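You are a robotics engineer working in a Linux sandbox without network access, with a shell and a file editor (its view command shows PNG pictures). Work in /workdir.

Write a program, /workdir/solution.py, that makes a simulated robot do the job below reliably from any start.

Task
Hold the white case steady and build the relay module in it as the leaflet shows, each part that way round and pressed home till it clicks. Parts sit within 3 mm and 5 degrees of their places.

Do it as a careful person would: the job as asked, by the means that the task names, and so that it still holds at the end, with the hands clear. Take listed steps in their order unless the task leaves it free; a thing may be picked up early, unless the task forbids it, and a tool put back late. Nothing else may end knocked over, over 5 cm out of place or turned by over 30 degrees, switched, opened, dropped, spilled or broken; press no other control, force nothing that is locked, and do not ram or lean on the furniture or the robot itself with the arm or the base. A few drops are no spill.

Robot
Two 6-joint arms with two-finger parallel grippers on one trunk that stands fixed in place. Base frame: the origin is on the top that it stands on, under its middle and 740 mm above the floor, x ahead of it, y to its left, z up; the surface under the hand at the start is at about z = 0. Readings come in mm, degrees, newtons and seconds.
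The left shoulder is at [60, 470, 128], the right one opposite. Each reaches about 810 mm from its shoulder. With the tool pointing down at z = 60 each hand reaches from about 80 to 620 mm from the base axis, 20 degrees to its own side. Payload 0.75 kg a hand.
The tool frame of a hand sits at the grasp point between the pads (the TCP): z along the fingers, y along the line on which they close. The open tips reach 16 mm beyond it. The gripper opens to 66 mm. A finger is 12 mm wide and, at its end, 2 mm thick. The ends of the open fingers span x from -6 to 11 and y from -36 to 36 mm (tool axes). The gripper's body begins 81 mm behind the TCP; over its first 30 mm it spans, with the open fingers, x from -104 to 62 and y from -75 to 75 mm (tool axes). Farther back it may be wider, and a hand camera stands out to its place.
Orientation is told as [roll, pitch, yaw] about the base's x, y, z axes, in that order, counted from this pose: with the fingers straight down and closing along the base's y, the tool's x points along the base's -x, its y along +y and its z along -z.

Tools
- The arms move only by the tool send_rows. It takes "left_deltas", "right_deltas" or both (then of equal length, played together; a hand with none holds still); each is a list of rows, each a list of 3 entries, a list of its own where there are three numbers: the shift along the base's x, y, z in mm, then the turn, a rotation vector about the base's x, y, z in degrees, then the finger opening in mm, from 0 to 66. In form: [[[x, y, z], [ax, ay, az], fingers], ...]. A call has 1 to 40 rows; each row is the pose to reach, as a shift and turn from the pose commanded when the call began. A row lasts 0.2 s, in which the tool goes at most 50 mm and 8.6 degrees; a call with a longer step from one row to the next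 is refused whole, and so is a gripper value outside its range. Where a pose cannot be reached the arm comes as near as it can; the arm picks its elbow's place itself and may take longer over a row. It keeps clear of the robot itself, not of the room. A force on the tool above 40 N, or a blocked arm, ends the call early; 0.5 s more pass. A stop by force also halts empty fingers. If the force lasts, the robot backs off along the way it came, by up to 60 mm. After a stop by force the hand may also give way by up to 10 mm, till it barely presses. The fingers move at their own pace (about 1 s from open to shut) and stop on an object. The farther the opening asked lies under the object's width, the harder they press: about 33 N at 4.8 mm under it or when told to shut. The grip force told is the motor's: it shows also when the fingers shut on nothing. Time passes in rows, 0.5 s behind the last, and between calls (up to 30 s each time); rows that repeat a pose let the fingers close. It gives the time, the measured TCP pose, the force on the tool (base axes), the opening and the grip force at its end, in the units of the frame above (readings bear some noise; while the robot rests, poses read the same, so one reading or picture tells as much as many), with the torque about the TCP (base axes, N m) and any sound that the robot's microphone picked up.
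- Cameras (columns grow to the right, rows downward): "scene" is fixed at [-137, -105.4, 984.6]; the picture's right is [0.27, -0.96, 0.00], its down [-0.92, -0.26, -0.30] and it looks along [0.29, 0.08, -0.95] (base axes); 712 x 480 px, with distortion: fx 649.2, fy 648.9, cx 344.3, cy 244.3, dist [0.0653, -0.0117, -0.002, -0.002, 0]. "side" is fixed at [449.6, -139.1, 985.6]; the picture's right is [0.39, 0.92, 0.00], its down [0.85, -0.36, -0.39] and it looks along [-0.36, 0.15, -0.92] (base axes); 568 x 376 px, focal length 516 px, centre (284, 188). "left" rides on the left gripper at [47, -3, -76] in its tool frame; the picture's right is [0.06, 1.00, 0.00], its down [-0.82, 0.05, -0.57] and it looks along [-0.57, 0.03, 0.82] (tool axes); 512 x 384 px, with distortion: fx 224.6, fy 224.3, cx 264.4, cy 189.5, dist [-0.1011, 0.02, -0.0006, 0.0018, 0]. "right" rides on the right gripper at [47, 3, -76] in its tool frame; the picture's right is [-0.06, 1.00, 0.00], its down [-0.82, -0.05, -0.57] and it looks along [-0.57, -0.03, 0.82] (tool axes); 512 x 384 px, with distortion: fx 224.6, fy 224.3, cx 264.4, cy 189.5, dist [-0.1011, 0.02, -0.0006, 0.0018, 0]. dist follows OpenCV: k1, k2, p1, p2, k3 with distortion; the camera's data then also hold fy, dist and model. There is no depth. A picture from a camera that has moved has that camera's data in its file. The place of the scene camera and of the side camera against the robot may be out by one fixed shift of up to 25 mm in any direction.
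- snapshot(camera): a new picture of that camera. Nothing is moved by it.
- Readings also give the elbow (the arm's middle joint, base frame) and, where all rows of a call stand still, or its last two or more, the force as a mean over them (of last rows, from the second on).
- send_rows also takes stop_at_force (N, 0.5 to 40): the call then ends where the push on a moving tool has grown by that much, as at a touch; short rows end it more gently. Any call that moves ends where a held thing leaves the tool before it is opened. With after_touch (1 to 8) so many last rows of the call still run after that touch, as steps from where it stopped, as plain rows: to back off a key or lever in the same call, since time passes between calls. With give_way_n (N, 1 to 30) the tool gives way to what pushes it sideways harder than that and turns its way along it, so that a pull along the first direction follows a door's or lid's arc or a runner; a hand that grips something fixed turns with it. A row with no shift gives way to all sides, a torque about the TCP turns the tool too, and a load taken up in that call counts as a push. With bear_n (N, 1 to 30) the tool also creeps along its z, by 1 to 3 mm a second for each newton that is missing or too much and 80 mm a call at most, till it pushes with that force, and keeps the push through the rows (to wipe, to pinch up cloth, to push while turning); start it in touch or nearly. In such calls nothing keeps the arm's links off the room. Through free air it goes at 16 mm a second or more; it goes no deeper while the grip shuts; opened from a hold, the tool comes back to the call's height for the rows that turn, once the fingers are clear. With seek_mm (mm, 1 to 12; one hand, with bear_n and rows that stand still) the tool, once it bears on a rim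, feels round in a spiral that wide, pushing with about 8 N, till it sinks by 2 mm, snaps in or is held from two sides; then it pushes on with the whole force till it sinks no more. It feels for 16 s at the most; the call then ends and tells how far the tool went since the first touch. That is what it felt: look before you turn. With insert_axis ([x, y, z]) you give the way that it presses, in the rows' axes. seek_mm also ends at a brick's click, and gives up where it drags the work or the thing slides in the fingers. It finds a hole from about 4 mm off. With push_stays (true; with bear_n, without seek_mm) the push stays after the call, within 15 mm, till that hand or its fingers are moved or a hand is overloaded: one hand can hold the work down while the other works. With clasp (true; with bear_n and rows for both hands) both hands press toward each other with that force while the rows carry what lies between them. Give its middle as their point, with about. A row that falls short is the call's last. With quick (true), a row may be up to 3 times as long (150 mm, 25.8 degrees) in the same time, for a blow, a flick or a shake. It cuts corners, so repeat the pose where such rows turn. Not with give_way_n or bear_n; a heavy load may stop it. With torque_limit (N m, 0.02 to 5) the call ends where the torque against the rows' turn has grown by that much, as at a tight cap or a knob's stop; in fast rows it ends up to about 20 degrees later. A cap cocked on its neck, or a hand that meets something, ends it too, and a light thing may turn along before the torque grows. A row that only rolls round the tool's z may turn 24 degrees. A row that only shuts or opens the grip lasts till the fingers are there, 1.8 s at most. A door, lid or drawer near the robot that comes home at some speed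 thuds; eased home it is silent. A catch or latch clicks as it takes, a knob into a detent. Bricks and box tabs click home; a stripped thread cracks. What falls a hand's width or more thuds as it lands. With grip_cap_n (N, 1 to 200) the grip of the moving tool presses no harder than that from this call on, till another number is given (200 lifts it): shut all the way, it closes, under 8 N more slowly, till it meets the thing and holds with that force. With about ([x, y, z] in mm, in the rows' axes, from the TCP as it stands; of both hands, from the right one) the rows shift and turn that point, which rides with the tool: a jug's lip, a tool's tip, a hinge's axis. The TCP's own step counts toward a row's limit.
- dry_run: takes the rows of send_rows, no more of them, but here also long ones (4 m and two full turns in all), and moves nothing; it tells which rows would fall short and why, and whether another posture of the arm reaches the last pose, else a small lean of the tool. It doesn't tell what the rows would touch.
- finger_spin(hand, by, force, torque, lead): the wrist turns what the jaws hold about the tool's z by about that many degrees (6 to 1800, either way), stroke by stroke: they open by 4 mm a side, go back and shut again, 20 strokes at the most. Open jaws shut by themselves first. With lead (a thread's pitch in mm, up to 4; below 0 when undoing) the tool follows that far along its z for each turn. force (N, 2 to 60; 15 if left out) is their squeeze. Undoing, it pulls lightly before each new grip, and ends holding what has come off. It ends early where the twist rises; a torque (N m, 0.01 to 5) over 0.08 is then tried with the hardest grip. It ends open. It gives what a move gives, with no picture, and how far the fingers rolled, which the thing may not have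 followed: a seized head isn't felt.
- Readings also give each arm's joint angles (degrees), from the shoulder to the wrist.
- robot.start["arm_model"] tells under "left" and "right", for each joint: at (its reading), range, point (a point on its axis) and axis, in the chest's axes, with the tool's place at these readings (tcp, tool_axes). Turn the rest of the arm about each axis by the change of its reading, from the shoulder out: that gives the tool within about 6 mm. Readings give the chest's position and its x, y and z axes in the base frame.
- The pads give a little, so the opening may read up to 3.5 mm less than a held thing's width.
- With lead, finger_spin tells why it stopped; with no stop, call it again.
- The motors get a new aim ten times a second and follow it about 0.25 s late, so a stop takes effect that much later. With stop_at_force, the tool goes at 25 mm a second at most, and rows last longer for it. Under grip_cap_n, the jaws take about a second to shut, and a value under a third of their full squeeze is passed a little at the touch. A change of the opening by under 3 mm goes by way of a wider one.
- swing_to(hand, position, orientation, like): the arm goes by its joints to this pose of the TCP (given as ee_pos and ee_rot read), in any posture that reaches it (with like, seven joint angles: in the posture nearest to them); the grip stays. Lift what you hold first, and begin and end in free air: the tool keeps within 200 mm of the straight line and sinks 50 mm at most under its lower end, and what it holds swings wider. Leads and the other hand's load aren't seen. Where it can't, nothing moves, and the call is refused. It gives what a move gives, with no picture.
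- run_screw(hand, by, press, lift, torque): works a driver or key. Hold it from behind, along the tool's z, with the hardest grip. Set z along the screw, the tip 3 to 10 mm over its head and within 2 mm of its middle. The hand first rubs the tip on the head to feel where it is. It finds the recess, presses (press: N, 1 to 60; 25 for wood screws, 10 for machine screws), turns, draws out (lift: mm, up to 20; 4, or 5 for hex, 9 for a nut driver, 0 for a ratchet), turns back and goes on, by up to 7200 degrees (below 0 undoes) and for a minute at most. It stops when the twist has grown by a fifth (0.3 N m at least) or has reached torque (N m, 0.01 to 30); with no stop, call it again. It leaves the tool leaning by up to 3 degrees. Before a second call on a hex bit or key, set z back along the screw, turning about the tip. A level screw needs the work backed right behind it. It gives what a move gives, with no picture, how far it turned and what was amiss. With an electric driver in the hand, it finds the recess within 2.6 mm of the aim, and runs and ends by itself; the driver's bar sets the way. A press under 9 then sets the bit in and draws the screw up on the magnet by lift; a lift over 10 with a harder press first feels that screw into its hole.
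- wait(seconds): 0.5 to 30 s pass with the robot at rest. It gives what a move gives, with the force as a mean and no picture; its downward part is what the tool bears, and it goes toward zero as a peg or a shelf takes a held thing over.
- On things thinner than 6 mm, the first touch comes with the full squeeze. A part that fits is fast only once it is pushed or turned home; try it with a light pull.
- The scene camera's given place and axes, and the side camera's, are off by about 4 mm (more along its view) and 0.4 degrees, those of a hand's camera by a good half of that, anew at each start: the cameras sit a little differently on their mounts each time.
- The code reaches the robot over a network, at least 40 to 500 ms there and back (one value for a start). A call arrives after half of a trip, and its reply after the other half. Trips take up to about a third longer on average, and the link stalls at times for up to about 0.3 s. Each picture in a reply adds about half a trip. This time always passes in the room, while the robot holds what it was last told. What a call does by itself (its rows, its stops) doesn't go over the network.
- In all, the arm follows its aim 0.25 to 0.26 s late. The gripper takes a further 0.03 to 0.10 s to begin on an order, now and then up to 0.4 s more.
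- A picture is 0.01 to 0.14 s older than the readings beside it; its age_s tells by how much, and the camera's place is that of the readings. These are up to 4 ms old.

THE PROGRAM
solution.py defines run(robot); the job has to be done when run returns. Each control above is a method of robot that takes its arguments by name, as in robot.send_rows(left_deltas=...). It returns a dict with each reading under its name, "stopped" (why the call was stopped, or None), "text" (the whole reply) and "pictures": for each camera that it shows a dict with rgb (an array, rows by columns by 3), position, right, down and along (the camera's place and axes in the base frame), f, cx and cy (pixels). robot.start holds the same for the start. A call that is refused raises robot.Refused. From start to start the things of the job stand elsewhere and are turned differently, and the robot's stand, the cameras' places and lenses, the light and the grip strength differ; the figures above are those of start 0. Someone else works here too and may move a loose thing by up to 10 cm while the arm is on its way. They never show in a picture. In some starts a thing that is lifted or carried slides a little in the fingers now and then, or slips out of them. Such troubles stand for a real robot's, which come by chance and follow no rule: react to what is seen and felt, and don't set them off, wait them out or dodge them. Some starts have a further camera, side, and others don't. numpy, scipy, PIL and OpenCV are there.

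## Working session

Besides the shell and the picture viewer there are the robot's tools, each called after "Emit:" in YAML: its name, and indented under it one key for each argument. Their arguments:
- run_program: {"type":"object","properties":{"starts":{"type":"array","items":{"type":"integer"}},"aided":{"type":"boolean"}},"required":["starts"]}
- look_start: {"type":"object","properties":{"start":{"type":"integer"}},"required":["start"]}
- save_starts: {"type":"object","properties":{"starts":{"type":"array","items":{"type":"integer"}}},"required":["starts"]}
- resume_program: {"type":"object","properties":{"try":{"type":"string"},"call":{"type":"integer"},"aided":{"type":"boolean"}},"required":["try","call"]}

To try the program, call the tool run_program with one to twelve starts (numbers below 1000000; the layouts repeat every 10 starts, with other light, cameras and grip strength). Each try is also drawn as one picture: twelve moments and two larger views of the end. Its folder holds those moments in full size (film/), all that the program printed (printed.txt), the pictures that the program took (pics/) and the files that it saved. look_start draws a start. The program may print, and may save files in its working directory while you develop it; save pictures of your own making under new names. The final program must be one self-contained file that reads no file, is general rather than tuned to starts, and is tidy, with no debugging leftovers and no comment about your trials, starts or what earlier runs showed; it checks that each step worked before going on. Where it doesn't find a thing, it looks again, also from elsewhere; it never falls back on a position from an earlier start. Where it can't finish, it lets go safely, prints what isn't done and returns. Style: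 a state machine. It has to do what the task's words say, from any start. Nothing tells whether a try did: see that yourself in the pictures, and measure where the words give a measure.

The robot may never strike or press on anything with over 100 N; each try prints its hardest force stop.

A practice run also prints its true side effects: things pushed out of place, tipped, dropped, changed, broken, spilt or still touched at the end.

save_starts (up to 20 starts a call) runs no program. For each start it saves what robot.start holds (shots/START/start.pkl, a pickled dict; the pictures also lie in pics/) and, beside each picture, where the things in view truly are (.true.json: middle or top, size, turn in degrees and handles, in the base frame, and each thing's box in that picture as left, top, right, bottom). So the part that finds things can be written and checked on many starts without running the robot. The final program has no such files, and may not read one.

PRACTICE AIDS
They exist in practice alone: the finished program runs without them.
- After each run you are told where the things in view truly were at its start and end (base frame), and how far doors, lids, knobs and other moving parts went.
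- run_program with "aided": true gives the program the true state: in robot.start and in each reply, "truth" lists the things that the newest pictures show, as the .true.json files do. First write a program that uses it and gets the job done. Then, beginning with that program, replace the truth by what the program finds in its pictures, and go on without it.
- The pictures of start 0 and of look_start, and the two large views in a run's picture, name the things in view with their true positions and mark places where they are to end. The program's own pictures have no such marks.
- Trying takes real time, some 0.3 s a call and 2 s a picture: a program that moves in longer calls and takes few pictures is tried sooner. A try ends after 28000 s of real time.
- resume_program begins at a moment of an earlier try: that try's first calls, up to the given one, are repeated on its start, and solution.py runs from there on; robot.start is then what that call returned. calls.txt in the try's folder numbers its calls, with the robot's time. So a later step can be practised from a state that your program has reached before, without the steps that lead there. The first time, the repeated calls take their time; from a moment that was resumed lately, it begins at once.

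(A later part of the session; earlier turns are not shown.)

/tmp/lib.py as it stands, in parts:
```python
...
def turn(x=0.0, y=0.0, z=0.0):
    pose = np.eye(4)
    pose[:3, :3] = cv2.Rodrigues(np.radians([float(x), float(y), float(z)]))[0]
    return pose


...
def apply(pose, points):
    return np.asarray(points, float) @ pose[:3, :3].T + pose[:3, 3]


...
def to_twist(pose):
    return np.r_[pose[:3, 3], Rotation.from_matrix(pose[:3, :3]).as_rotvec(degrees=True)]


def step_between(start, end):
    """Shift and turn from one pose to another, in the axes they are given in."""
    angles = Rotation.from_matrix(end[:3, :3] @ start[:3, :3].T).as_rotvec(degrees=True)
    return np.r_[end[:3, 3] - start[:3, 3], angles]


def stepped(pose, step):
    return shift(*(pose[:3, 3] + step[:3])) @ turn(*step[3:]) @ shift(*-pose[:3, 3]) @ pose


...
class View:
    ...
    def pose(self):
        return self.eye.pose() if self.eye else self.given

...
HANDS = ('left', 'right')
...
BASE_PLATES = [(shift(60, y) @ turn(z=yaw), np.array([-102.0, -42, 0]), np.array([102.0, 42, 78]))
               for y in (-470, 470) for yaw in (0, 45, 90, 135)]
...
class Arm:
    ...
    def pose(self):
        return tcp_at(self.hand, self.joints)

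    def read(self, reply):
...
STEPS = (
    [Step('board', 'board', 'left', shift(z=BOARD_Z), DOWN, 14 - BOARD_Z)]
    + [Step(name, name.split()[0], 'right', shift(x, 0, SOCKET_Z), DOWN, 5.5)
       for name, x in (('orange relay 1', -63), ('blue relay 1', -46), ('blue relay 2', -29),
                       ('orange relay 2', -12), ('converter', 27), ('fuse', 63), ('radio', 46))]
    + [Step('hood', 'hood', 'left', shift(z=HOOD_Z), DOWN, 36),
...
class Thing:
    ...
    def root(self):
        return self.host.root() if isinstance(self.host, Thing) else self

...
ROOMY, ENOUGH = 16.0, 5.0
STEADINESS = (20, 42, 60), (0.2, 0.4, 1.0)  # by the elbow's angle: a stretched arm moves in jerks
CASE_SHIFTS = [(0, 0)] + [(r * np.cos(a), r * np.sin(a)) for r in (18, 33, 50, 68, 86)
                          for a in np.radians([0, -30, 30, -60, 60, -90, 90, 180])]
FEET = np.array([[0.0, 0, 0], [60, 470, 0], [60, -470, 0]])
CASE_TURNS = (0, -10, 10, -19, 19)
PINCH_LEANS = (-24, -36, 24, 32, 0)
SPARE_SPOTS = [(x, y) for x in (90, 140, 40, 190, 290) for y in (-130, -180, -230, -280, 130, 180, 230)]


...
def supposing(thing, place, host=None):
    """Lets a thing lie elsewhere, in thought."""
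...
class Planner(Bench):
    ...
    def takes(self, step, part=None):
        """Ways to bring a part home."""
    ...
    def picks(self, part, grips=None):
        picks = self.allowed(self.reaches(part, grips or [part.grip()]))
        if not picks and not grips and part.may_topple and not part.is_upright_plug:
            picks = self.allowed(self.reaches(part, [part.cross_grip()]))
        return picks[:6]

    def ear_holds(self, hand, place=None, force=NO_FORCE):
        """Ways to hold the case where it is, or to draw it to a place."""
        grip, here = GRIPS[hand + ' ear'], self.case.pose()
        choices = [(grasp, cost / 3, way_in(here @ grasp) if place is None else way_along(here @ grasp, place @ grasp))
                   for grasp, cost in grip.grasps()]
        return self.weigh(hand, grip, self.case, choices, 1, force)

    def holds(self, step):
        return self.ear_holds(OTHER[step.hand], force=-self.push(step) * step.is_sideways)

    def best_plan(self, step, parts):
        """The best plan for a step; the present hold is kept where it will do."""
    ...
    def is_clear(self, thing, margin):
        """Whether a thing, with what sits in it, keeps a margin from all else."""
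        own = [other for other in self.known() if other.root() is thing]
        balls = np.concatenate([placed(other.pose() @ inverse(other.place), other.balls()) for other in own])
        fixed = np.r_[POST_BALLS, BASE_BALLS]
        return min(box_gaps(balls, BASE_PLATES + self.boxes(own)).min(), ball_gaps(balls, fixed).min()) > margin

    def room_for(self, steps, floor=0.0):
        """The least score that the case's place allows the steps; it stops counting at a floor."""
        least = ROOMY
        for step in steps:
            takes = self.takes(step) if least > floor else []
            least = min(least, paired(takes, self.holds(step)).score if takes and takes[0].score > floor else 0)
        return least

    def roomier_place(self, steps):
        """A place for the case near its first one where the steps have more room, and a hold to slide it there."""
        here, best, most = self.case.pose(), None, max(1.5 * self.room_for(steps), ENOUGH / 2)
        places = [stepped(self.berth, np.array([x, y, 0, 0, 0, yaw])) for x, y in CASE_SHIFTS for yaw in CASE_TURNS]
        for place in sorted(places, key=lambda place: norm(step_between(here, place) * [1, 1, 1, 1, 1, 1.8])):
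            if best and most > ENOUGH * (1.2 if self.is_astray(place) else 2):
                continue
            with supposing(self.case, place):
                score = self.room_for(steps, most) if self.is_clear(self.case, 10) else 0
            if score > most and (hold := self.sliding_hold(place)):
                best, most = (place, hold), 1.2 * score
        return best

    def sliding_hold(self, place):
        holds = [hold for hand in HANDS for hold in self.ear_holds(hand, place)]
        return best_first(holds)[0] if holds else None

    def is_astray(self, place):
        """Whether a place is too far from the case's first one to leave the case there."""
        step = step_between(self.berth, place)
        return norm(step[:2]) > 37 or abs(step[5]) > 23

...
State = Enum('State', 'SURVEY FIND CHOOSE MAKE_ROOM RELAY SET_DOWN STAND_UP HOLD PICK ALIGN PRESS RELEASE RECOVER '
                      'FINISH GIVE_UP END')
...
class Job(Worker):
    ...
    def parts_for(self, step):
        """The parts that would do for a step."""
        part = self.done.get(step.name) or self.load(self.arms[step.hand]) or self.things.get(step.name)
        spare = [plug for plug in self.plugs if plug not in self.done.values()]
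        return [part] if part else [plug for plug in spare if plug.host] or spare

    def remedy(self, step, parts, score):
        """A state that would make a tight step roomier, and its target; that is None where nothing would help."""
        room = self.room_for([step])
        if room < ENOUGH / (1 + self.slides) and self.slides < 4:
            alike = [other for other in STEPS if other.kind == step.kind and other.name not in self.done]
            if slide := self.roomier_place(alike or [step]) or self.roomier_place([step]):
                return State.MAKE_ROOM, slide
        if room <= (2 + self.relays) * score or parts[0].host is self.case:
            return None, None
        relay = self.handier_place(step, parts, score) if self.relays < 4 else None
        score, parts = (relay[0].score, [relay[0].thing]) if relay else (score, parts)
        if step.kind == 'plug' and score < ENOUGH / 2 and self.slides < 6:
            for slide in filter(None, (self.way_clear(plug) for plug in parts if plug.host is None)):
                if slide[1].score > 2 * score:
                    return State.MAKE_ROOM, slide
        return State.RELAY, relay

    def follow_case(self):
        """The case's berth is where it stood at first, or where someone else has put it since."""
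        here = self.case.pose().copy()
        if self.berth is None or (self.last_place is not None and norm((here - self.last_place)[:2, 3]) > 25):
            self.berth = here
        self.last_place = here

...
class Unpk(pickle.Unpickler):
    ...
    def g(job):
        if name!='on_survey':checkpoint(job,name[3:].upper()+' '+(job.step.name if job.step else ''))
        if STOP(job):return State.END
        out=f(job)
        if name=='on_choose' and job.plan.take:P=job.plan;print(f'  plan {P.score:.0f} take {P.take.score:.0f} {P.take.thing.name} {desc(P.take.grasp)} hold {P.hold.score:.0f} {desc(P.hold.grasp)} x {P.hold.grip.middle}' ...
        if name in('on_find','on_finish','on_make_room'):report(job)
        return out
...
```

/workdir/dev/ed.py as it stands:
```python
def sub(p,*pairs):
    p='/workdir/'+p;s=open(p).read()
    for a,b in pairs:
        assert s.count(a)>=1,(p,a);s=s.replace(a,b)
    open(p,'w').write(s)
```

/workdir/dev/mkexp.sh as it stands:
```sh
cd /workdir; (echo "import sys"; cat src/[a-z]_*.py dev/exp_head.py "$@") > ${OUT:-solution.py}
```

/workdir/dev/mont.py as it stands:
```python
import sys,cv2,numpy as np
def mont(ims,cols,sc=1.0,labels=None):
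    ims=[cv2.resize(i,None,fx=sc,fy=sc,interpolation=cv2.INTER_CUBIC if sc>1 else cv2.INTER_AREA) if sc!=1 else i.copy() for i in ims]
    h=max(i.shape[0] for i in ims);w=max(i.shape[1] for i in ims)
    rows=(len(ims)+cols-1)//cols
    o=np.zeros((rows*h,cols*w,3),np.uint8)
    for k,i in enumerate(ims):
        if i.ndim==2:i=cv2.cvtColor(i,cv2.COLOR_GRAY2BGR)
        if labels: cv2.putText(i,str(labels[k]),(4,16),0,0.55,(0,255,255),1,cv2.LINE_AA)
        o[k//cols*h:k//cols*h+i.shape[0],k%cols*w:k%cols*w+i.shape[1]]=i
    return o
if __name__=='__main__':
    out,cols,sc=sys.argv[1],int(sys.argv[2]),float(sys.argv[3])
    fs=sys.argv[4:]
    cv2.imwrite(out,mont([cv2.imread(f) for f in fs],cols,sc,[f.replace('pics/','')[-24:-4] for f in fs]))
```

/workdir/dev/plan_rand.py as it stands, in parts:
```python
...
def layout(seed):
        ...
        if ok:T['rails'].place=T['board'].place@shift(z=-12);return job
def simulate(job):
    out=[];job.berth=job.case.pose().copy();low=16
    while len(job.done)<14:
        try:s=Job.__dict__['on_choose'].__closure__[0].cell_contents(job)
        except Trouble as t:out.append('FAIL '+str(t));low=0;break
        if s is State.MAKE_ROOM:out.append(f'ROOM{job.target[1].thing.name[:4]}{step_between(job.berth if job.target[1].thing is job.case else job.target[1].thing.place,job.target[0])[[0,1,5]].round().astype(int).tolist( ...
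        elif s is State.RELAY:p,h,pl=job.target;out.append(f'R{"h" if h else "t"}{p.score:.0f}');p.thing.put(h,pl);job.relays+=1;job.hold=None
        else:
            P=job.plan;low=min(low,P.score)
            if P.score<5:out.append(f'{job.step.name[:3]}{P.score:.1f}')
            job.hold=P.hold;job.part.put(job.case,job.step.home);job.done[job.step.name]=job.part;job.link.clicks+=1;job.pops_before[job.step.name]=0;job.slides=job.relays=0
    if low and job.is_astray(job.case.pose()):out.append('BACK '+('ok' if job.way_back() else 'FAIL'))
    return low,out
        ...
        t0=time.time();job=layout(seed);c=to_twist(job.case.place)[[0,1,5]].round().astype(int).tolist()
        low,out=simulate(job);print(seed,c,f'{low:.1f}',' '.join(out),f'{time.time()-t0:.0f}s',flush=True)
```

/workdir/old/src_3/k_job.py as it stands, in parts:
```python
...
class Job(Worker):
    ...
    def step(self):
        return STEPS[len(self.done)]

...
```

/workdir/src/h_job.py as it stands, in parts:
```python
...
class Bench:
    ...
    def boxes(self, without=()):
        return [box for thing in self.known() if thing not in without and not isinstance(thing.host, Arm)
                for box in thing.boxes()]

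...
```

```bash
cd /workdir/dev && python - <<'E'
from ed import sub
sub('dev/plan_rand.py',("job.slides+=1;job.hold=None","job.slides+=1;job.hold=None;job.last_place=None"))
E
cat > q.py <<'E'
import sys
exec(open('plan_rand.py').read().split("if __name__")[0])
for seed in(19,25,28,35,52):
    job=layout(seed);job.berth=job.case.pose().copy();st=STEPS[0];b=job.things['board']
    print(seed,to_twist(b.place)[[0,1,5]],'room',job.room_for([st]),'takes',[round(t.score,1) for t in job.takes(st,b)[:3]],'free takes',[round(t.score,1) for t in job.takes(st)[:3]],'holds',[round(t.score,1) for t in job.holds(st)[:3]],'picks',[round(t.score,1) for t in job.picks(b)[:3]],job.best_plan(st,[b]).score)
E
export OMP_NUM_THREADS=1 OPENBLAS_NUM_THREADS=1; timeout 100 python q.py; (timeout 420 python plan_rand.py "range(0,80,2)" > /tmp/r0 2>&1 &); timeout 420 python plan_rand.py "range(1,80,2)" > /tmp/r1 2>&1; sort -n /tmp/r0 /tmp/r1 | awk '/BACK|FAIL/ || $5<4'
```

```text
19 [ 16.1 271.  -75. ] room 9.10845985042784 takes [np.float64(0.7)] free takes [np.float64(16.0), np.float64(15.5), np.float64(15.0)] holds [np.float64(15.8), np.float64(15.7), np.float64(15.4)] picks [np.float64(14.6), np.float64(14.1), np.float64(13.6)] 0.4053606764704101
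25 [ 27.7 269.8 -69.7] room 5.747983739038314 takes [np.float64(14.6), np.float64(11.6), np.float64(5.8)] free takes [np.float64(16.0), np.float64(16.0), np.float64(15.5)] holds [np.float64(15.2), np.float64(15.0), np.float64(14.9)] picks [np.float64(14.6), np.float64(14.1), np.float64(13.6)] 4.152022093251497
28 [ 49.1 249.7 -67.7] room 8.874246651791854 takes [np.float64(6.2), np.float64(5.8)] free takes [np.float64(16.0), np.float64(15.0), np.float64(14.6)] holds [np.float64(15.4), np.float64(15.2), np.float64(15.0)] picks [np.float64(15.0), np.float64(14.6), np.float64(14.1)] 3.4503137532132997
35 [  66.2  251.8 -124.9] room 7.3895432405491865 takes [np.float64(15.0), np.float64(13.0), np.float64(12.6)] free takes [np.float64(16.0), np.float64(16.0), np.float64(15.5)] holds [np.float64(15.4), np.float64(15.2), np.float64(15.0)] picks [np.float64(15.0), np.float64(14.6), np.float64(14.1)] 4.581922533514285
52 [ -9.7 230.9 -56.2] room 6.279364292314303 takes [np.float64(16.0), np.float64(16.0), np.float64(15.5)] free takes [np.float64(16.0), np.float64(16.0), np.float64(15.5)] holds [np.float64(15.2), np.float64(15.0), np.float64(14.9)] picks [np.float64(16.0), np.float64(16.0), np.float64(15.5)] 4.626342761827088
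0 [107, 44, -61] 5.3 ROOMcase[74,-43,-19]16 Rh14 Rh16 BACK ok 9s
2 [114, 29, -74] 5.9 ROOMcase[68,0,-19]15 Rh16 Rh16 BACK ok 9s
5 [132, -11, -98] 7.0 ROOMcase[0,0,10]15 ROOMcase[43,25,10]15 Rh16 Rh16 BACK ok 7s
6 [141, 57, -81] 6.3 ROOMcase[0,0,-10]12 ROOMcase[43,-25,-19]15 Rh16 Rh16 ROOMplug[-14,64,0]15 BACK ok 8s
7 [126, 7, -64] 5.0 ROOMcase[50,0,-10]16 Rh14 Rh16 BACK ok 5s
12 [122, 11, -109] 4.7 ROOMcase[16,-29,0]16 ROOMcase[68,0,10]16 fro4.7 Rh16 Rh16 BACK ok 9s
17 [140, 1, -98] 6.4 Rt13 ROOMcase[50,0,19]15 Rh16 Rh16 ROOMplug[-6,65,0]15 BACK ok 10s
18 [113, 56, -86] 8.8 ROOMcase[0,0,10]12 ROOMcase[74,-43,-19]15 Rh16 Rh16 Rh16 BACK ok 10s
19 [111, 8, -75] 0.4 boa0.4 ROOMcase[0,0,-10]11 ROOMcase[68,0,-19]15 Rh16 Rh16 BACK ok 6s
21 [113, 31, -56] 5.6 ROOMcase[59,-34,-10]16 Rh6 Rh16 BACK ok 7s
23 [116, 33, -65] 5.5 ROOMcase[59,-34,0]16 Rh16 Rh16 BACK ok 7s
27 [136, 53, -70] 5.2 ROOMcase[43,-25,-19]16 Rh16 Rh16 BACK ok 9s
28 [108, -11, -102] 3.5 boa3.5 ROOMcase[68,0,0]16 Rh16 Rh16 Rh16 BACK ok 6s
29 [130, -6, -124] 5.1 ROOMcase[50,0,10]16 Rh16 Rh16 Rh16 BACK ok 8s
31 [150, 34, -122] 3.3 Rt7 ROOMcase[29,-16,10]16 fro3.3 Rh16 Rh16 6s
32 [136, 35, -57] 6.4 ROOMcase[43,-25,-19]16 Rh16 Rh16 BACK ok 9s
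33 [129, 28, -100] 5.8 ROOMcase[29,-16,-10]15 ROOMcase[59,-34,-10]15 Rh16 Rh16 ROOMplug[-30,58,0]15 BACK ok 8s
39 [134, 27, -70] 5.9 Rt16 ROOMcase[43,-25,0]16 Rh16 Rh16 BACK ok 7s
40 [111, 35, -60] 7.3 ROOMcase[74,-43,-10]16 Rh16 Rh16 BACK ok 8s
46 [164, 53, -119] 5.4 ROOMcase[16,-29,-10]15 ROOMcase[25,-43,10]13 Rh15 Rh16 BACK ok 6s
47 [124, 48, -89] 5.1 ROOMcase[50,0,-19]15 Rh15 Rh16 BACK ok 6s
49 [164, 33, -124] 7.6 ROOMcase[0,-33,-10]15 ROOMcase[43,-25,19]16 Rh16 Rh16 Rh16 BACK ok 10s
55 [127, 21, -72] 5.6 ROOMcase[16,-9,19]15 ROOMcase[50,0,-19]15 Rh15 Rh16 BACK ok 9s
58 [134, -5, -88] 6.4 Rt14 ROOMcase[43,25,0]16 Rh15 Rh16 BACK ok 6s
62 [132, 36, -60] 6.4 ROOMcase[59,-34,-10]16 Rh16 Rh16 ROOMplug[-15,63,0]15 BACK ok 10s
65 [127, 54, -83] 5.0 ROOMcase[0,0,-10]12 ROOMcase[59,-34,-19]15 Rh16 Rh16 BACK ok 7s
67 [133, 29, -95] 5.3 ROOMcase[0,0,10]15 ROOMcase[43,-25,19]15 Rh16 Rh16 ROOMplug[-44,48,0]16 BACK ok 7s
68 [164, 56, -77] 5.2 ROOMcase[25,-43,0]16 Rh13 BACK ok 9s
75 [170, 53, -72] 6.5 ROOMcase[0,-50,0]16 Rh7 Rh16 ROOMplug[30,58,0]15 BACK ok 8s
```

```bash
cd /workdir/dev && python - <<'E'
from ed import sub
sub('src/i_plan.py',
('''    def room_for(self, steps, floor=0.0):''','''    def room_for(self, steps, floor=0.0, part=None):'''),
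('''            takes = self.takes(step) if least > floor else []''','''            takes = self.takes(step, part) if least > floor else []'''),
('''    def roomier_place(self, steps):''','''    def roomier_place(self, steps, part=None):'''),
('''max(1.5 * self.room_for(steps), ENOUGH / 2)''','''max(1.5 * self.room_for(steps, 0, part), ENOUGH / 2)'''),
('''self.room_for(steps, most) if self.is_clear''','''self.room_for(steps, most, part) if self.is_clear'''))
sub('src/k_job.py',
('''                    return State.MAKE_ROOM, slide
        return State.RELAY, relay
''','''                    return State.MAKE_ROOM, slide
        if step.hides_case and not relay and score < ENOUGH / 2 and self.slides < 4:
            return State.MAKE_ROOM, self.roomier_place([step], parts[0])
        return State.RELAY, relay
'''))
sub('dev/plan_rand.py',
('''def simulate(job):
    out=[];job.berth=job.case.pose().copy();low=16
    while len(job.done)<14:
''','''def disturb(job,g):
    k=len(job.done);t=job.case if g.random()<.6 else job.parts_for(STEPS[k])[0].root();old=t.place
    for _ in range(40):
        a=g.uniform(0,7);t.place=stepped(old,np.array([*g.uniform(50,100)*np.array([np.cos(a),np.sin(a)]),0,0,0,g.uniform(-15,15)]))
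        if t.kind!='board' and job.is_clear(t,12) and t.place[0,3]>-60:job.hold=None;return f'MOVED@{k}{t.kind}{to_twist(t.place)[[0,1,5]].round().astype(int).tolist()}'.replace(' ','')
    t.place=old;return 'unmoved'
def simulate(job,seed=None):
    out=[];job.berth=job.case.pose().copy();low=16;g=np.random.default_rng(seed);when=g.choice([0,0,1,1,1,8,9,10,11]) if seed and seed>=1000 else -1
    while len(job.done)<14:
        if len(job.done)==when:when=-1;job.follow_case();out.append(disturb(job,g))
'''),
("simulate(job);print","simulate(job,seed);print"))
E
OUT=/tmp/lib.py sh mkexp.sh
export OMP_NUM_THREADS=1 OPENBLAS_NUM_THREADS=1; (timeout 560 python plan_rand.py "[19,*range(1000,1100,2)]" > /tmp/r0 2>&1 &); timeout 560 python plan_rand.py "range(1001,1100,2)" > /tmp/r1 2>&1; cat /tmp/r0 /tmp/r1 | wc -l; sort -n /tmp/r0 /tmp/r1 | awk '/FAIL/ || $5<4 || $1==19'
```

```text
100
19 [111, 8, -75] 7.8 ROOMcase[29,-16,-10]16 ROOMcase[68,0,-19]15 Rh16 Rh16 BACK ok 8s
1005 [166, 46, -57] 1.8 MOVED@1tray[145,-180,-67] ROOMcase[18,0,10]7 ROOMcase[29,-16,-19]7 Rh13 ROOMcase[16,-9,-19]15 Rh16 bac1.8 29s
1013 [148, 37, -108] 3.4 MOVED@0case[139,113,-106] ROOMcase[18,0,19]15 ROOMcase[29,-16,10]15 ROOMcase[34,-59,10]15 fro3.4 Rh14 Rh15 ROOMcase[0,-33,-10]16 9s
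1052 [194, 50, -114] 0.0 MOVED@8case[229,117,-129] Rt15 Rt16 FAIL there is no room to put the front left plug in 2s
1058 [180, 20, -63] 3.8 Rt14 MOVED@11case[184,114,-72] Rh7 Rh15 ROOMcase[0,-86,-10]16 bac3.8 BACK ok 3s
1060 [147, 2, -118] 3.7 MOVED@0case[218,16,-126] ROOMcase[-18,0,10]16 Rh16 fro3.7 Rh16 Rh16 9s
1070 [166, 36, -94] 0.0 unmoved FAIL there is no room to put the hood in 7s
1075 [130, 0, -101] 3.8 boa3.9 ROOMcase[50,0,0]16 fro3.8 MOVED@11plug[55,-189,-112] Rh16 Rh16 BACK ok 6s
1077 [172, 56, -73] 0.0 Rt16 MOVED@9case[168,141,-59] ROOMcase[0,0,19]6 Rt16 Rt16 FAIL there is no room to put the back left plug in 5s
1099 [167, 27, -110] 0.0 MOVED@0case[218,35,-97] FAIL there is no room to put the hood in 5s
```

```bash
cd /workdir/dev && cat > q.py <<'E'
import sys
exec(open('plan_rand.py').read().split("if __name__")[0])
ims=[]
def top(job):
    im=np.full((520,520,3),255,np.uint8)
    P=lambda p:(int(260-p[1]*.55),int(380-p[0]*.55))
    for pose,lo,hi in BASE_PLATES+job.boxes():
        c=apply(pose,[[x,y,z] for x in(lo[0],hi[0]) for y in(lo[1],hi[1]) for z in(lo[2],hi[2])]);h=cv2.convexHull(np.array([P(p) for p in c]));cv2.polylines(im,[h],True,(0,0,0),1)
    cv2.circle(im,P((0,0)),27,(0,0,255),1);return im
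for seed in eval(sys.argv[1]):
    job=layout(seed);low,out=simulate(job,seed);st=job.step;parts=job.parts_for(st);b=parts[0]
    r=lambda L:[round(float(t.score),1) for t in L[:3]]
    print(seed,out,to_twist(job.case.place)[[0,1,5]],to_twist(b.pose())[[0,1,5]],'room',job.room_for([st]),'takes',r(job.takes(st,b)),'free takes',r(job.takes(st)),'holds',r(job.holds(st)),'picks',r(job.picks(b)),job.slides,job.relays)
    ims.append(top(job))
from mont import mont
cv2.imwrite('/workdir/v/a.png',mont(ims,2,1))
E
timeout 200 python q.py "[1052,1070,1077,1099]"
```

```text
1052 ['MOVED@8case[229,117,-129]', 'Rt15', 'Rt16', 'FAIL there is no room to put the front left plug in'] [ 229.1  116.9 -129.1] [  55.8 -104.6  -78.6] room 0 takes [] free takes [] holds [14.2, 9.0, 7.4] picks [15.0, 14.6, 14.1] 0 0
1070 ['unmoved', 'FAIL there is no room to put the hood in'] [165.6  35.7 -93.8] [170.8 305.4 -59.5] room 8.9216379282442 takes [12.2, 11.7, 7.9] free takes [16.0, 16.0, 15.5] holds [15.2, 15.0, 14.7] picks [12.2, 11.7, 11.2] 0 0
1077 ['Rt16', 'MOVED@9case[168,141,-59]', 'ROOMcase[0,0,19]6', 'Rt16', 'Rt16', 'FAIL there is no room to put the back left plug in'] [168.1 141.4 -39.5] [  26.2 -235.   118.3] room 0 takes [] free takes [] holds [16.0, 11.0, 8.4] picks [16.0, 16.0, 15.5] 0 0
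1099 ['MOVED@0case[218,35,-97]', 'FAIL there is no room to put the hood in'] [217.7  35.2 -97. ] [171.8 275.3 -60. ] room 10.463315055313904 takes [12.6, 12.2, 11.5] free takes [16.0, 16.0, 15.5] holds [15.2, 15.0, 14.9] picks [12.6, 12.2, 11.7] 0 0
```

View /workdir/v/a.png

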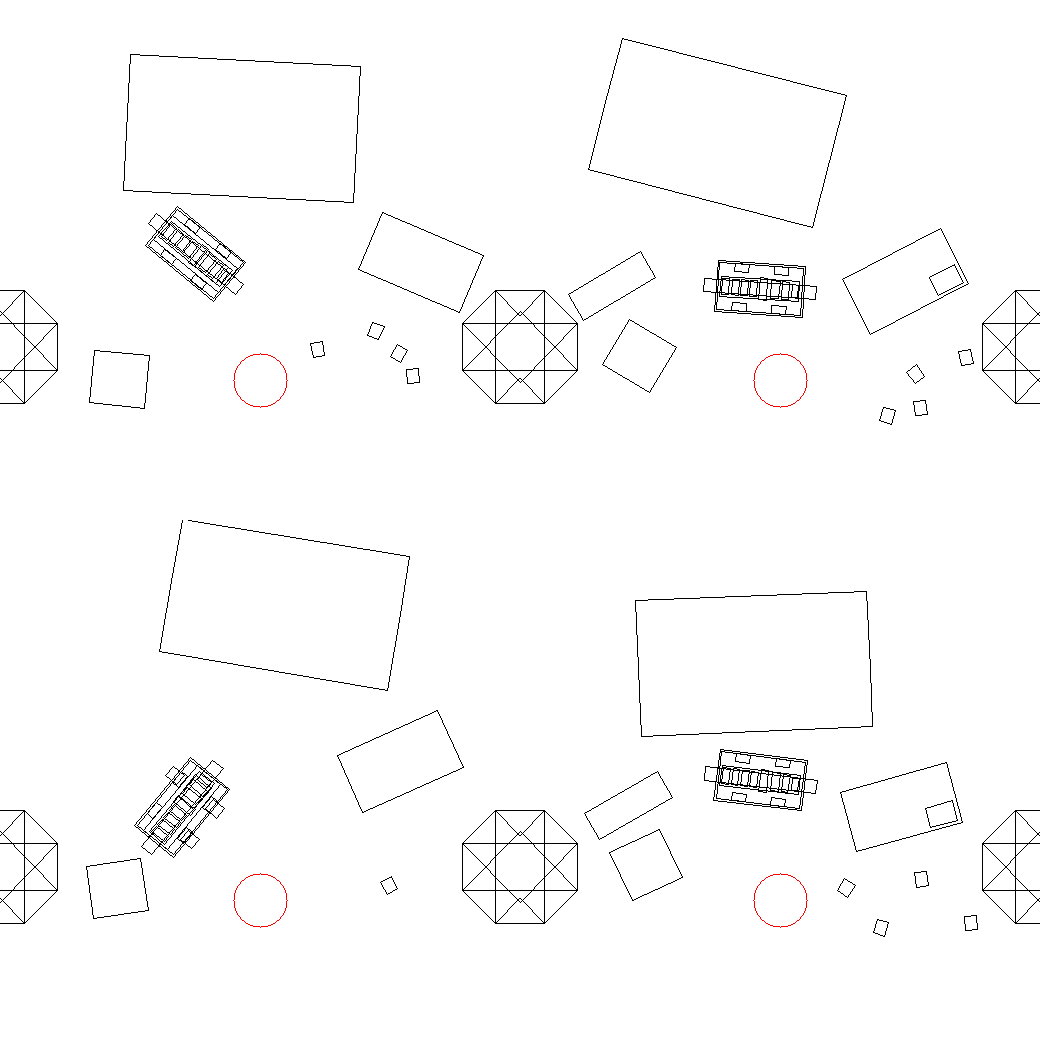

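```bash
cd /workdir/dev && python - <<'E'
from ed import sub
sub('src/i_plan.py',
('''                          for a in np.radians([0, -30, 30, -60, 60, -90, 90, 180])]
''','''                          for a in np.radians([0, -30, 30, -60, 60, -90, 90, -120, 120, 180])]
'''),
('''CASE_TURNS = (0, -10, 10, -19, 19)
''','''CASE_TURNS = (0, -10, 10, -19, 19, -34, 34)
'''),
('''SPARE_SPOTS = [(x, y) for x in (90, 140, 40, 190, 290) for y in (-130, -180, -230, -280, 130, 180, 230)]
''','''SPARE_SPOTS = [(x, y) for x in (90, 140, 40, 190, 240, 290) for y in (-130, -180, -230, -280, 130, 180, 230, 280)]
'''),
('''            if best and most > ENOUGH * (1.2 if self.is_astray(place) else 2):
                continue
            with supposing(self.case, place):
                score = self.room_for(steps, most, part) if self.is_clear(self.case, 10) else 0
''','''            if best and most > ENOUGH * (1.2 if self.is_astray(place) else 2):
                continue
            with supposing(self.case, place):
                score = self.room_for(steps, most, part) if self.is_clear(self.case, 10) else 0
'''),
('''    def sliding_hold(self, place):
        holds = [hold for hand in HANDS for hold in self.ear_holds(hand, place)]
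''','''    def sliding_hold(self, place):
        here = self.case.pose()
        with supposing(self.case, stepped(here, step_between(here, place) / 2)):
            hands = HANDS if self.is_clear(self.case, 0) else ()
        holds = [hold for hand in hands for hold in self.ear_holds(hand, place)]
'''))
E
OUT=/tmp/lib.py sh mkexp.sh; time timeout 300 python q.py "[1052,1070,1077,1099,1005]"
```

```text
1052 ['MOVED@8case[229,117,-129]', 'Rt15', 'Rt16', 'ROOMcase[-43,-74,34]15', 'Rh15', 'Rh16', 'ROOMcase[-43,-74,19]8', 'BACK ok'] [ 186.1   42.4 -110.1] [242.9  59.9  69.9] room 0 takes [10.9, 10.9, 10.6] free takes [] holds [16.0, 15.8, 15.7] picks [16.0, 16.0, 15.5] 0 0
1070 ['unmoved', 'Rt12', 'ROOMcase[0,18,-19]15', 'Rh16', 'Rh16', 'ROOMplug[-9,64,0]15'] [ 165.6   53.7 -112.8] [223.2  68.6  67.2] room 0 takes [10.6, 10.5, 10.5] free takes [] holds [16.0, 15.8, 15.7] picks [16.0, 16.0, 15.5] 0 0
1077 ['Rt16', 'MOVED@9case[168,141,-59]', 'ROOMcase[0,0,19]6', 'Rt16', 'Rt16', 'ROOMcase[-43,-74,-34]14', 'bac2.8', 'BACK ok'] [125.1  66.9 -92.5] [174.  100.8  87.5] room 0 takes [4.9, 1.4, 1.2] free takes [] holds [15.0, 14.9, 12.9] picks [16.0, 16.0, 15.5] 0 0
1099 ['MOVED@0case[218,35,-97]', 'Rt13', 'ROOMplug[-42,50,0]16', 'Rh16', 'ROOMcase[-50,0,0]15', 'Rh16', 'BACK ok'] [167.7  35.2 -97. ] [219.   65.2  83. ] room 0 takes [11.6, 11.5, 11.2] free takes [] holds [15.7, 15.4, 15.2] picks [16.0, 16.0, 15.5] 0 0
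1005 ['MOVED@1tray[145,-180,-67]', 'ROOMcase[18,0,10]7', 'ROOMcase[29,-16,-19]7', 'Rh13', 'ROOMcase[-33,0,-34]15', 'Rh16', 'BACK ok'] [132.7  45.9 -90.6] [180.4  81.4  89.4] room 0 takes [10.1, 9.6, 9.2] free takes [] holds [15.8, 15.2, 15.0] picks [16.0, 16.0, 15.5] 0 0
real	1m3.897s
user	1m3.728s
sys	0m0.072s
```

```bash
cd /workdir/dev && export OMP_NUM_THREADS=1 OPENBLAS_NUM_THREADS=1; (timeout 400 python plan_rand.py "range(1100,1150)" > /tmp/r0 2>&1 &); timeout 200 python plan_test.py "range(10)" | sed 's/\[y[^]]*\]//g; s/  */ /g' ;  timeout 200 python plan_rand.py "range(1150,1200)" > /tmp/r1 2>&1; sleep 20; cat /tmp/r0 /tmp/r1 | wc -l; sort -n /tmp/r0 /tmp/r1 | awk '/FAIL/ || $5<4 || /,-?34\]/'
```

```text
0 boa 7H H hoo 14H H ROOMcase [ 9. -16. -10.] right 16 fro 8H Rh16 fro 9H Rh16 bac 7H ROOMcase [ 0. -33. -10.] right 16 ROOMplug [-38. 53. 0.] right 15 bac 8H 21s
1 boa 5H H hoo 11H H ROOMcase [ 68. 0. -10.] left 15 Rh16 fro 6H Rh16 fro 7H Rh16 bac 9H bac 5H 8s
2 boa 7H H hoo 15H H fro 13H ROOMcase [ 16. -29. -19.] right 16 Rh16 fro 11H Rh16 bac 13H bac 8H 11s
3 ROOMcase [ 0. 0. -19.] left 16 boa 8H H hoo 15H H ROOMcase [ 16. -9. -10.] right 15 fro 7H Rh13 fro 10H Rh16 bac 6H ROOMplug [34. 56. 0.] right 7 bac 13H 15s
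4 boa 9H H hoo 15H H ROOMcase [ 16. -29. -10.] right 16 fro 6H Rh16 fro 6H Rh16 bac 15H ROOMplug [-10. -64. 0.] right 16 bac 6H 11s
5 boa 7H H hoo 15H H ROOMcase [33. 0. 34.] right 15 fro 7H Rh16 fro 9H Rh16 bac 10H ROOMcase [ -9. -16. -19.] right 15 bac 12H 17s
6 boa 7H ora 9H blu 9 hoo 15H H fro 13H Rh15 fro 9H Rh16 bac 15H ROOMcase [ 0. -33. -10.] right 16 bac 8H 6s
7 ROOMcase [ 0. 0. -10.] left 16 boa 8H H hoo 15H H ROOMcase [ 0. -50. -10.] right 16 fro 6H ROOMplug [ 18. -62. 0.] right 5 Rh16 fro 13H Rh16 bac 6H bac 15H 10s
8 boa 7H ora 7H blu 7 blu 7 ora 8 con 8 fus 8 rad 8 hoo 11H H fro 8H ROOMcase [18. 0. 10.] right 15 Rh16 fro 9H Rh16 bac 11H bac 8H 4s
9 boa 7H H hoo 15H H ROOMcase [ 29. -16. 19.] right 13 Rh16 fro 10H Rh16 fro 11H Rh16 bac 9H bac 11H 8s
45
1105 [144, 41, -96] 5.9 MOVED@11case[118,104,-86] ROOMcase[74,-43,-34]15 Rh14 Rh15 BACK ok 14s
1106 [142, 29, -57] 5.6 MOVED@1tray[258,-153,-59] ROOMcase[29,16,-34]15 ROOMcase[29,16,19]16 Rh16 Rh16 ROOMcase[16,9,-34]15 BACK ok 30s
1107 [164, 48, -76] 6.4 MOVED@9case[195,123,-65] ROOMcase[16,-29,0]16 ROOMcase[25,-43,-10]16 Rh15 Rh15 ROOMcase[-43,-74,-34]15 ROOMplug[-9,64,0]15 BACK ok 24s
1120 [172, -11, -92] 3.9 MOVED@8case[115,-74,-105] ROOMcase[59,34,10]16 fro3.9 Rh16 ROOMcase[34,59,10]16 Rh16 BACK ok 11s
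1122 [113, 39, -55] 5.6 MOVED@10case[174,89,-49] Rh15 ROOMcase[0,-68,-34]16 BACK ok 5s
1123 [149, 0, -119] 6.1 MOVED@1case[208,36,-113] ROOMcase[18,0,-10]15 ROOMcase[0,-33,34]15 Rh7 Rh16 BACK ok 19s
1125 [189, -9, -116] 6.6 MOVED@8case[225,40,-111] Rt16 ROOMcase[0,-50,34]15 Rh16 Rh16 ROOMplug[16,-63,0]15 BACK ok 21s
1151 [142, 52, -111] 0.0 ROOMcase[-9,-16,10]13 MOVED@9case[143,119,-109] FAIL there is no room to put the front left plug in 9s
1152 [114, 25, -95] 3.3 boa4.9 MOVED@10case[115,80,-94] ROOMcase[43,-74,34]13 fro3.3 ROOMcase[59,-34,-10]15 Rh16 Rh16 BACK ok 15s
1160 [167, 16, -75] 3.9 MOVED@1case[193,85,-61] ora3.9 ROOMcase[0,-86,-10]16 Rh16 Rh16 BACK ok 20s
1162 [150, 5, -108] 5.4 ROOMcase[33,0,34]15 MOVED@11case[152,59,-63] ROOMcase[25,-43,-10]16 Rh7 Rh16 BACK ok 23s
1166 [157, 53, -107] 6.2 unmoved ROOMcase[-16,-29,0]15 ROOMcase[25,-43,34]15 Rh16 Rh16 ROOMplug[35,-55,0]16 BACK ok 14s
```

```bash
cd /workdir/dev && python - <<'E'
from ed import sub
sub('src/i_plan.py',
('''CASE_SHIFTS = [(0, 0)] + [(r * np.cos(a), r * np.sin(a)) for r in (18, 33, 50, 68, 86)
                          for a in np.radians([0, -30, 30, -60, 60, -90, 90, -120, 120, 180])]
FEET = np.array([[0.0, 0, 0], [60, 470, 0], [60, -470, 0]])
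CASE_TURNS = (0, -10, 10, -19, 19, -34, 34)
''','''# Slides of the case from its berth: by how far, in which directions, and with which turns.
SHORT_SLIDES = (0, 18, 33, 50, 68, 86), (0, -30, 30, -60, 60, -90, 90, 180), (0, -10, 10, -19, 19)
LONG_SLIDES = (0, 45, 80, 110, 140), range(-150, 181, 30), (0, -17, 17, -34, 34)
FEET = np.array([[0.0, 0, 0], [60, 470, 0], [60, -470, 0]])
'''),
('''    def roomier_place(self, steps, part=None):''','''    def roomier_place(self, steps, slides=SHORT_SLIDES, part=None):'''),
('''        places = [stepped(self.berth, np.array([x, y, 0, 0, 0, yaw])) for x, y in CASE_SHIFTS for yaw in CASE_TURNS]
''','''        places = [stepped(self.berth, np.r_[apply(turn(z=way), [length, 0, 0]), 0, 0, yaw])
                  for length, way, yaw in itertools.product(*slides) if length or not way]
'''))
sub('src/k_job.py',
('''            if slide := self.roomier_place(alike or [step]) or self.roomier_place([step]):
                return State.MAKE_ROOM, slide
''','''            slide = self.roomier_place(alike or [step]) or self.roomier_place([step])
            if slide is None and room < ENOUGH / 2:
                slide = self.roomier_place([step], LONG_SLIDES)
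            if slide:
                return State.MAKE_ROOM, slide
'''),
('self.roomier_place([step], parts[0])','self.roomier_place([step], part=parts[0])'))
E
OUT=/tmp/lib.py sh mkexp.sh; export OMP_NUM_THREADS=1 OPENBLAS_NUM_THREADS=1; (timeout 200 python plan_test.py "[5,9,1]" | sed 's/\[y[^]]*\]//g; s/  */ /g' > /tmp/r0 &) ; time timeout 300 python q.py "[1151,1052,1077,1005]"; cat /tmp/r0
```

```text
1151 ['ROOMcase[0,-33,10]15', 'MOVED@9case[152,102,-109]', 'ROOMcase[43,-74,10]2', 'Rh15', 'Rh16', 'BACK ok'] [195.2  27.6 -99. ] [247.5  55.7  81. ] room 0 takes [11.7, 11.5, 11.2] free takes [] holds [15.7, 15.4, 15.2] picks [16.0, 16.0, 15.5] 0 0
1052 ['MOVED@8case[229,117,-129]', 'Rt15', 'Rt16', 'ROOMcase[-40,-69,34]15', 'Rh15', 'Rh16', 'ROOMcase[-50,0,0]16', 'bac4.9', 'BACK ok'] [ 179.1  116.9 -129.1] [238.5 114.9  50.9] room 0 takes [6.4, 5.3, 4.9] free takes [] holds [16.0, 15.8, 15.7] picks [16.0, 16.0, 15.5] 0 0
1077 ['Rt16', 'MOVED@9case[168,141,-59]', 'ROOMcase[0,0,19]6', 'Rt16', 'Rt16', 'ROOMcase[0,-110,-34]14', 'BACK ok'] [168.1  31.4 -92.5] [217.   65.3  87.5] room 0 takes [12.0, 11.6, 11.1] free takes [] holds [15.8, 15.4, 15.2] picks [16.0, 16.0, 15.5] 0 0
1005 ['MOVED@1tray[145,-180,-67]', 'ROOMcase[18,0,10]7', 'ROOMcase[29,-16,-19]7', 'Rh13', 'ROOMcase[16,-9,-19]15', 'Rh16', 'bac1.8'] [181.3  36.9 -75.6] [218.1  83.6 104.4] room 0 takes [8.0, 6.0, 2.7] free takes [] holds [15.0, 13.0, 11.2] picks [16.0, 16.0, 15.5] 0 0
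5 boa 7H H hoo 15H H ROOMcase [33. 0. 0.] left 16 Rh16 fro 4H ROOMcase [ 0. 0. -10.] right 10 Rh16 fro 13H ROOMcase [-18. 0. 0.] right 16 Rh16 bac 8H bac 14H 33s
9 boa 7H H hoo 15H H ROOMcase [ 29. -16. 19.] right 13 Rh16 fro 10H Rh16 fro 11H Rh16 bac 9H bac 11H 9s
1 boa 5H H hoo 11H H ROOMcase [ 68. 0. -10.] left 15 Rh16 fro 6H Rh16 fro 7H Rh16 bac 9H bac 5H 8s
1130 [171, 2, -72] 5.0 MOVED@8case[229,-43,-69] ROOMcase[-16,29,0]15 fro5.0 Rh16 ROOMplug[11,64,0]15 6s
1131 [110, 22, -91] 6.0 MOVED@1case[161,-31,-98] ROOMcase[29,16,19]15 Rh16 Rh16 ROOMplug[-11,64,0]15 10s
1132 [200, -12, -101] 5.6 ROOMcase[0,0,-10]14 MOVED@10case[138,46,-115] ROOMcase[43,-25,10]12 Rh16 Rh16 Rh16 BACK ok 13s
1133 [162, -4, -96] 5.4 MOVED@11plug[-1,-259,-84] ROOMcase[29,16,0]16 Rh16 Rh16 6s
1134 [148, 53, -99] 5.8 ROOMcase[0,-18,10]15 MOVED@9case[211,69,-76] Rt14 Rh15 Rh15 ROOMcase[0,-50,-19]15 BACK ok 9s
real	1m5.693s
user	0m50.289s
sys	0m0.046s
```

```bash
cd /workdir; ls; cmp solution.py old/final_14.py && echo same; wc -l solution.py; diff -r src old/src_14 | head -200
```

```text
__pycache__
dev
old
pics
runs
shots
solution.py
src
start0
v
same
2718 solution.py
diff -r src/i_plan.py old/src_14/i_plan.py
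9,11c9,10
< # Slides of the case from its berth: by how far, in which directions, and with which turns.
< SHORT_SLIDES = (0, 18, 33, 50, 68, 86), (0, -30, 30, -60, 60, -90, 90, 180), (0, -10, 10, -19, 19)
< LONG_SLIDES = (0, 45, 80, 110, 140), range(-150, 181, 30), (0, -17, 17, -34, 34)
---
> CASE_SHIFTS = [(0, 0)] + [(r * np.cos(a), r * np.sin(a)) for r in (18, 33, 50, 68, 86)
>                           for a in np.radians([0, -30, 30, -60, 60, -90, 90, 180])]
12a12
> CASE_TURNS = (0, -10, 10, -19, 19)
14c14
< SPARE_SPOTS = [(x, y) for x in (90, 140, 40, 190, 240, 290) for y in (-130, -180, -230, -280, 130, 180, 230, 280)]
---
> SPARE_SPOTS = [(x, y) for x in (90, 140, 40, 190, 290) for y in (-130, -180, -230, -280, 130, 180, 230)]
194c194
<     def room_for(self, steps, floor=0.0, part=None):
---
>     def room_for(self, steps, floor=0.0):
198c198
<             takes = self.takes(step, part) if least > floor else []
---
>             takes = self.takes(step) if least > floor else []
202c202
<     def roomier_place(self, steps, slides=SHORT_SLIDES, part=None):
---
>     def roomier_place(self, steps):
204,206c204,205
<         here, best, most = self.case.pose(), None, max(1.5 * self.room_for(steps, 0, part), ENOUGH / 2)
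<         places = [stepped(self.berth, np.r_[apply(turn(z=way), [length, 0, 0]), 0, 0, yaw])
<                   for length, way, yaw in itertools.product(*slides) if length or not way]
---
>         here, best, most = self.case.pose(), None, max(1.5 * self.room_for(steps), ENOUGH / 2)
>         places = [stepped(self.berth, np.array([x, y, 0, 0, 0, yaw])) for x, y in CASE_SHIFTS for yaw in CASE_TURNS]
211c210
<                 score = self.room_for(steps, most, part) if self.is_clear(self.case, 10) else 0
---
>                 score = self.room_for(steps, most) if self.is_clear(self.case, 10) else 0
217,220c216
<         here = self.case.pose()
<         with supposing(self.case, stepped(here, step_between(here, place) / 2)):
<             hands = HANDS if self.is_clear(self.case, 0) else ()
<         holds = [hold for hand in hands for hold in self.ear_holds(hand, place)]
---
>         holds = [hold for hand in HANDS for hold in self.ear_holds(hand, place)]
diff -r src/k_job.py old/src_14/k_job.py
75,78c75
<             slide = self.roomier_place(alike or [step]) or self.roomier_place([step])
<             if slide is None and room < ENOUGH / 2:
<                 slide = self.roomier_place([step], LONG_SLIDES)
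<             if slide:
---
>             if slide := self.roomier_place(alike or [step]) or self.roomier_place([step]):
88,89d84
<         if step.hides_case and not relay and score < ENOUGH / 2 and self.slides < 4:
<             return State.MAKE_ROOM, self.roomier_place([step], part=parts[0])
```

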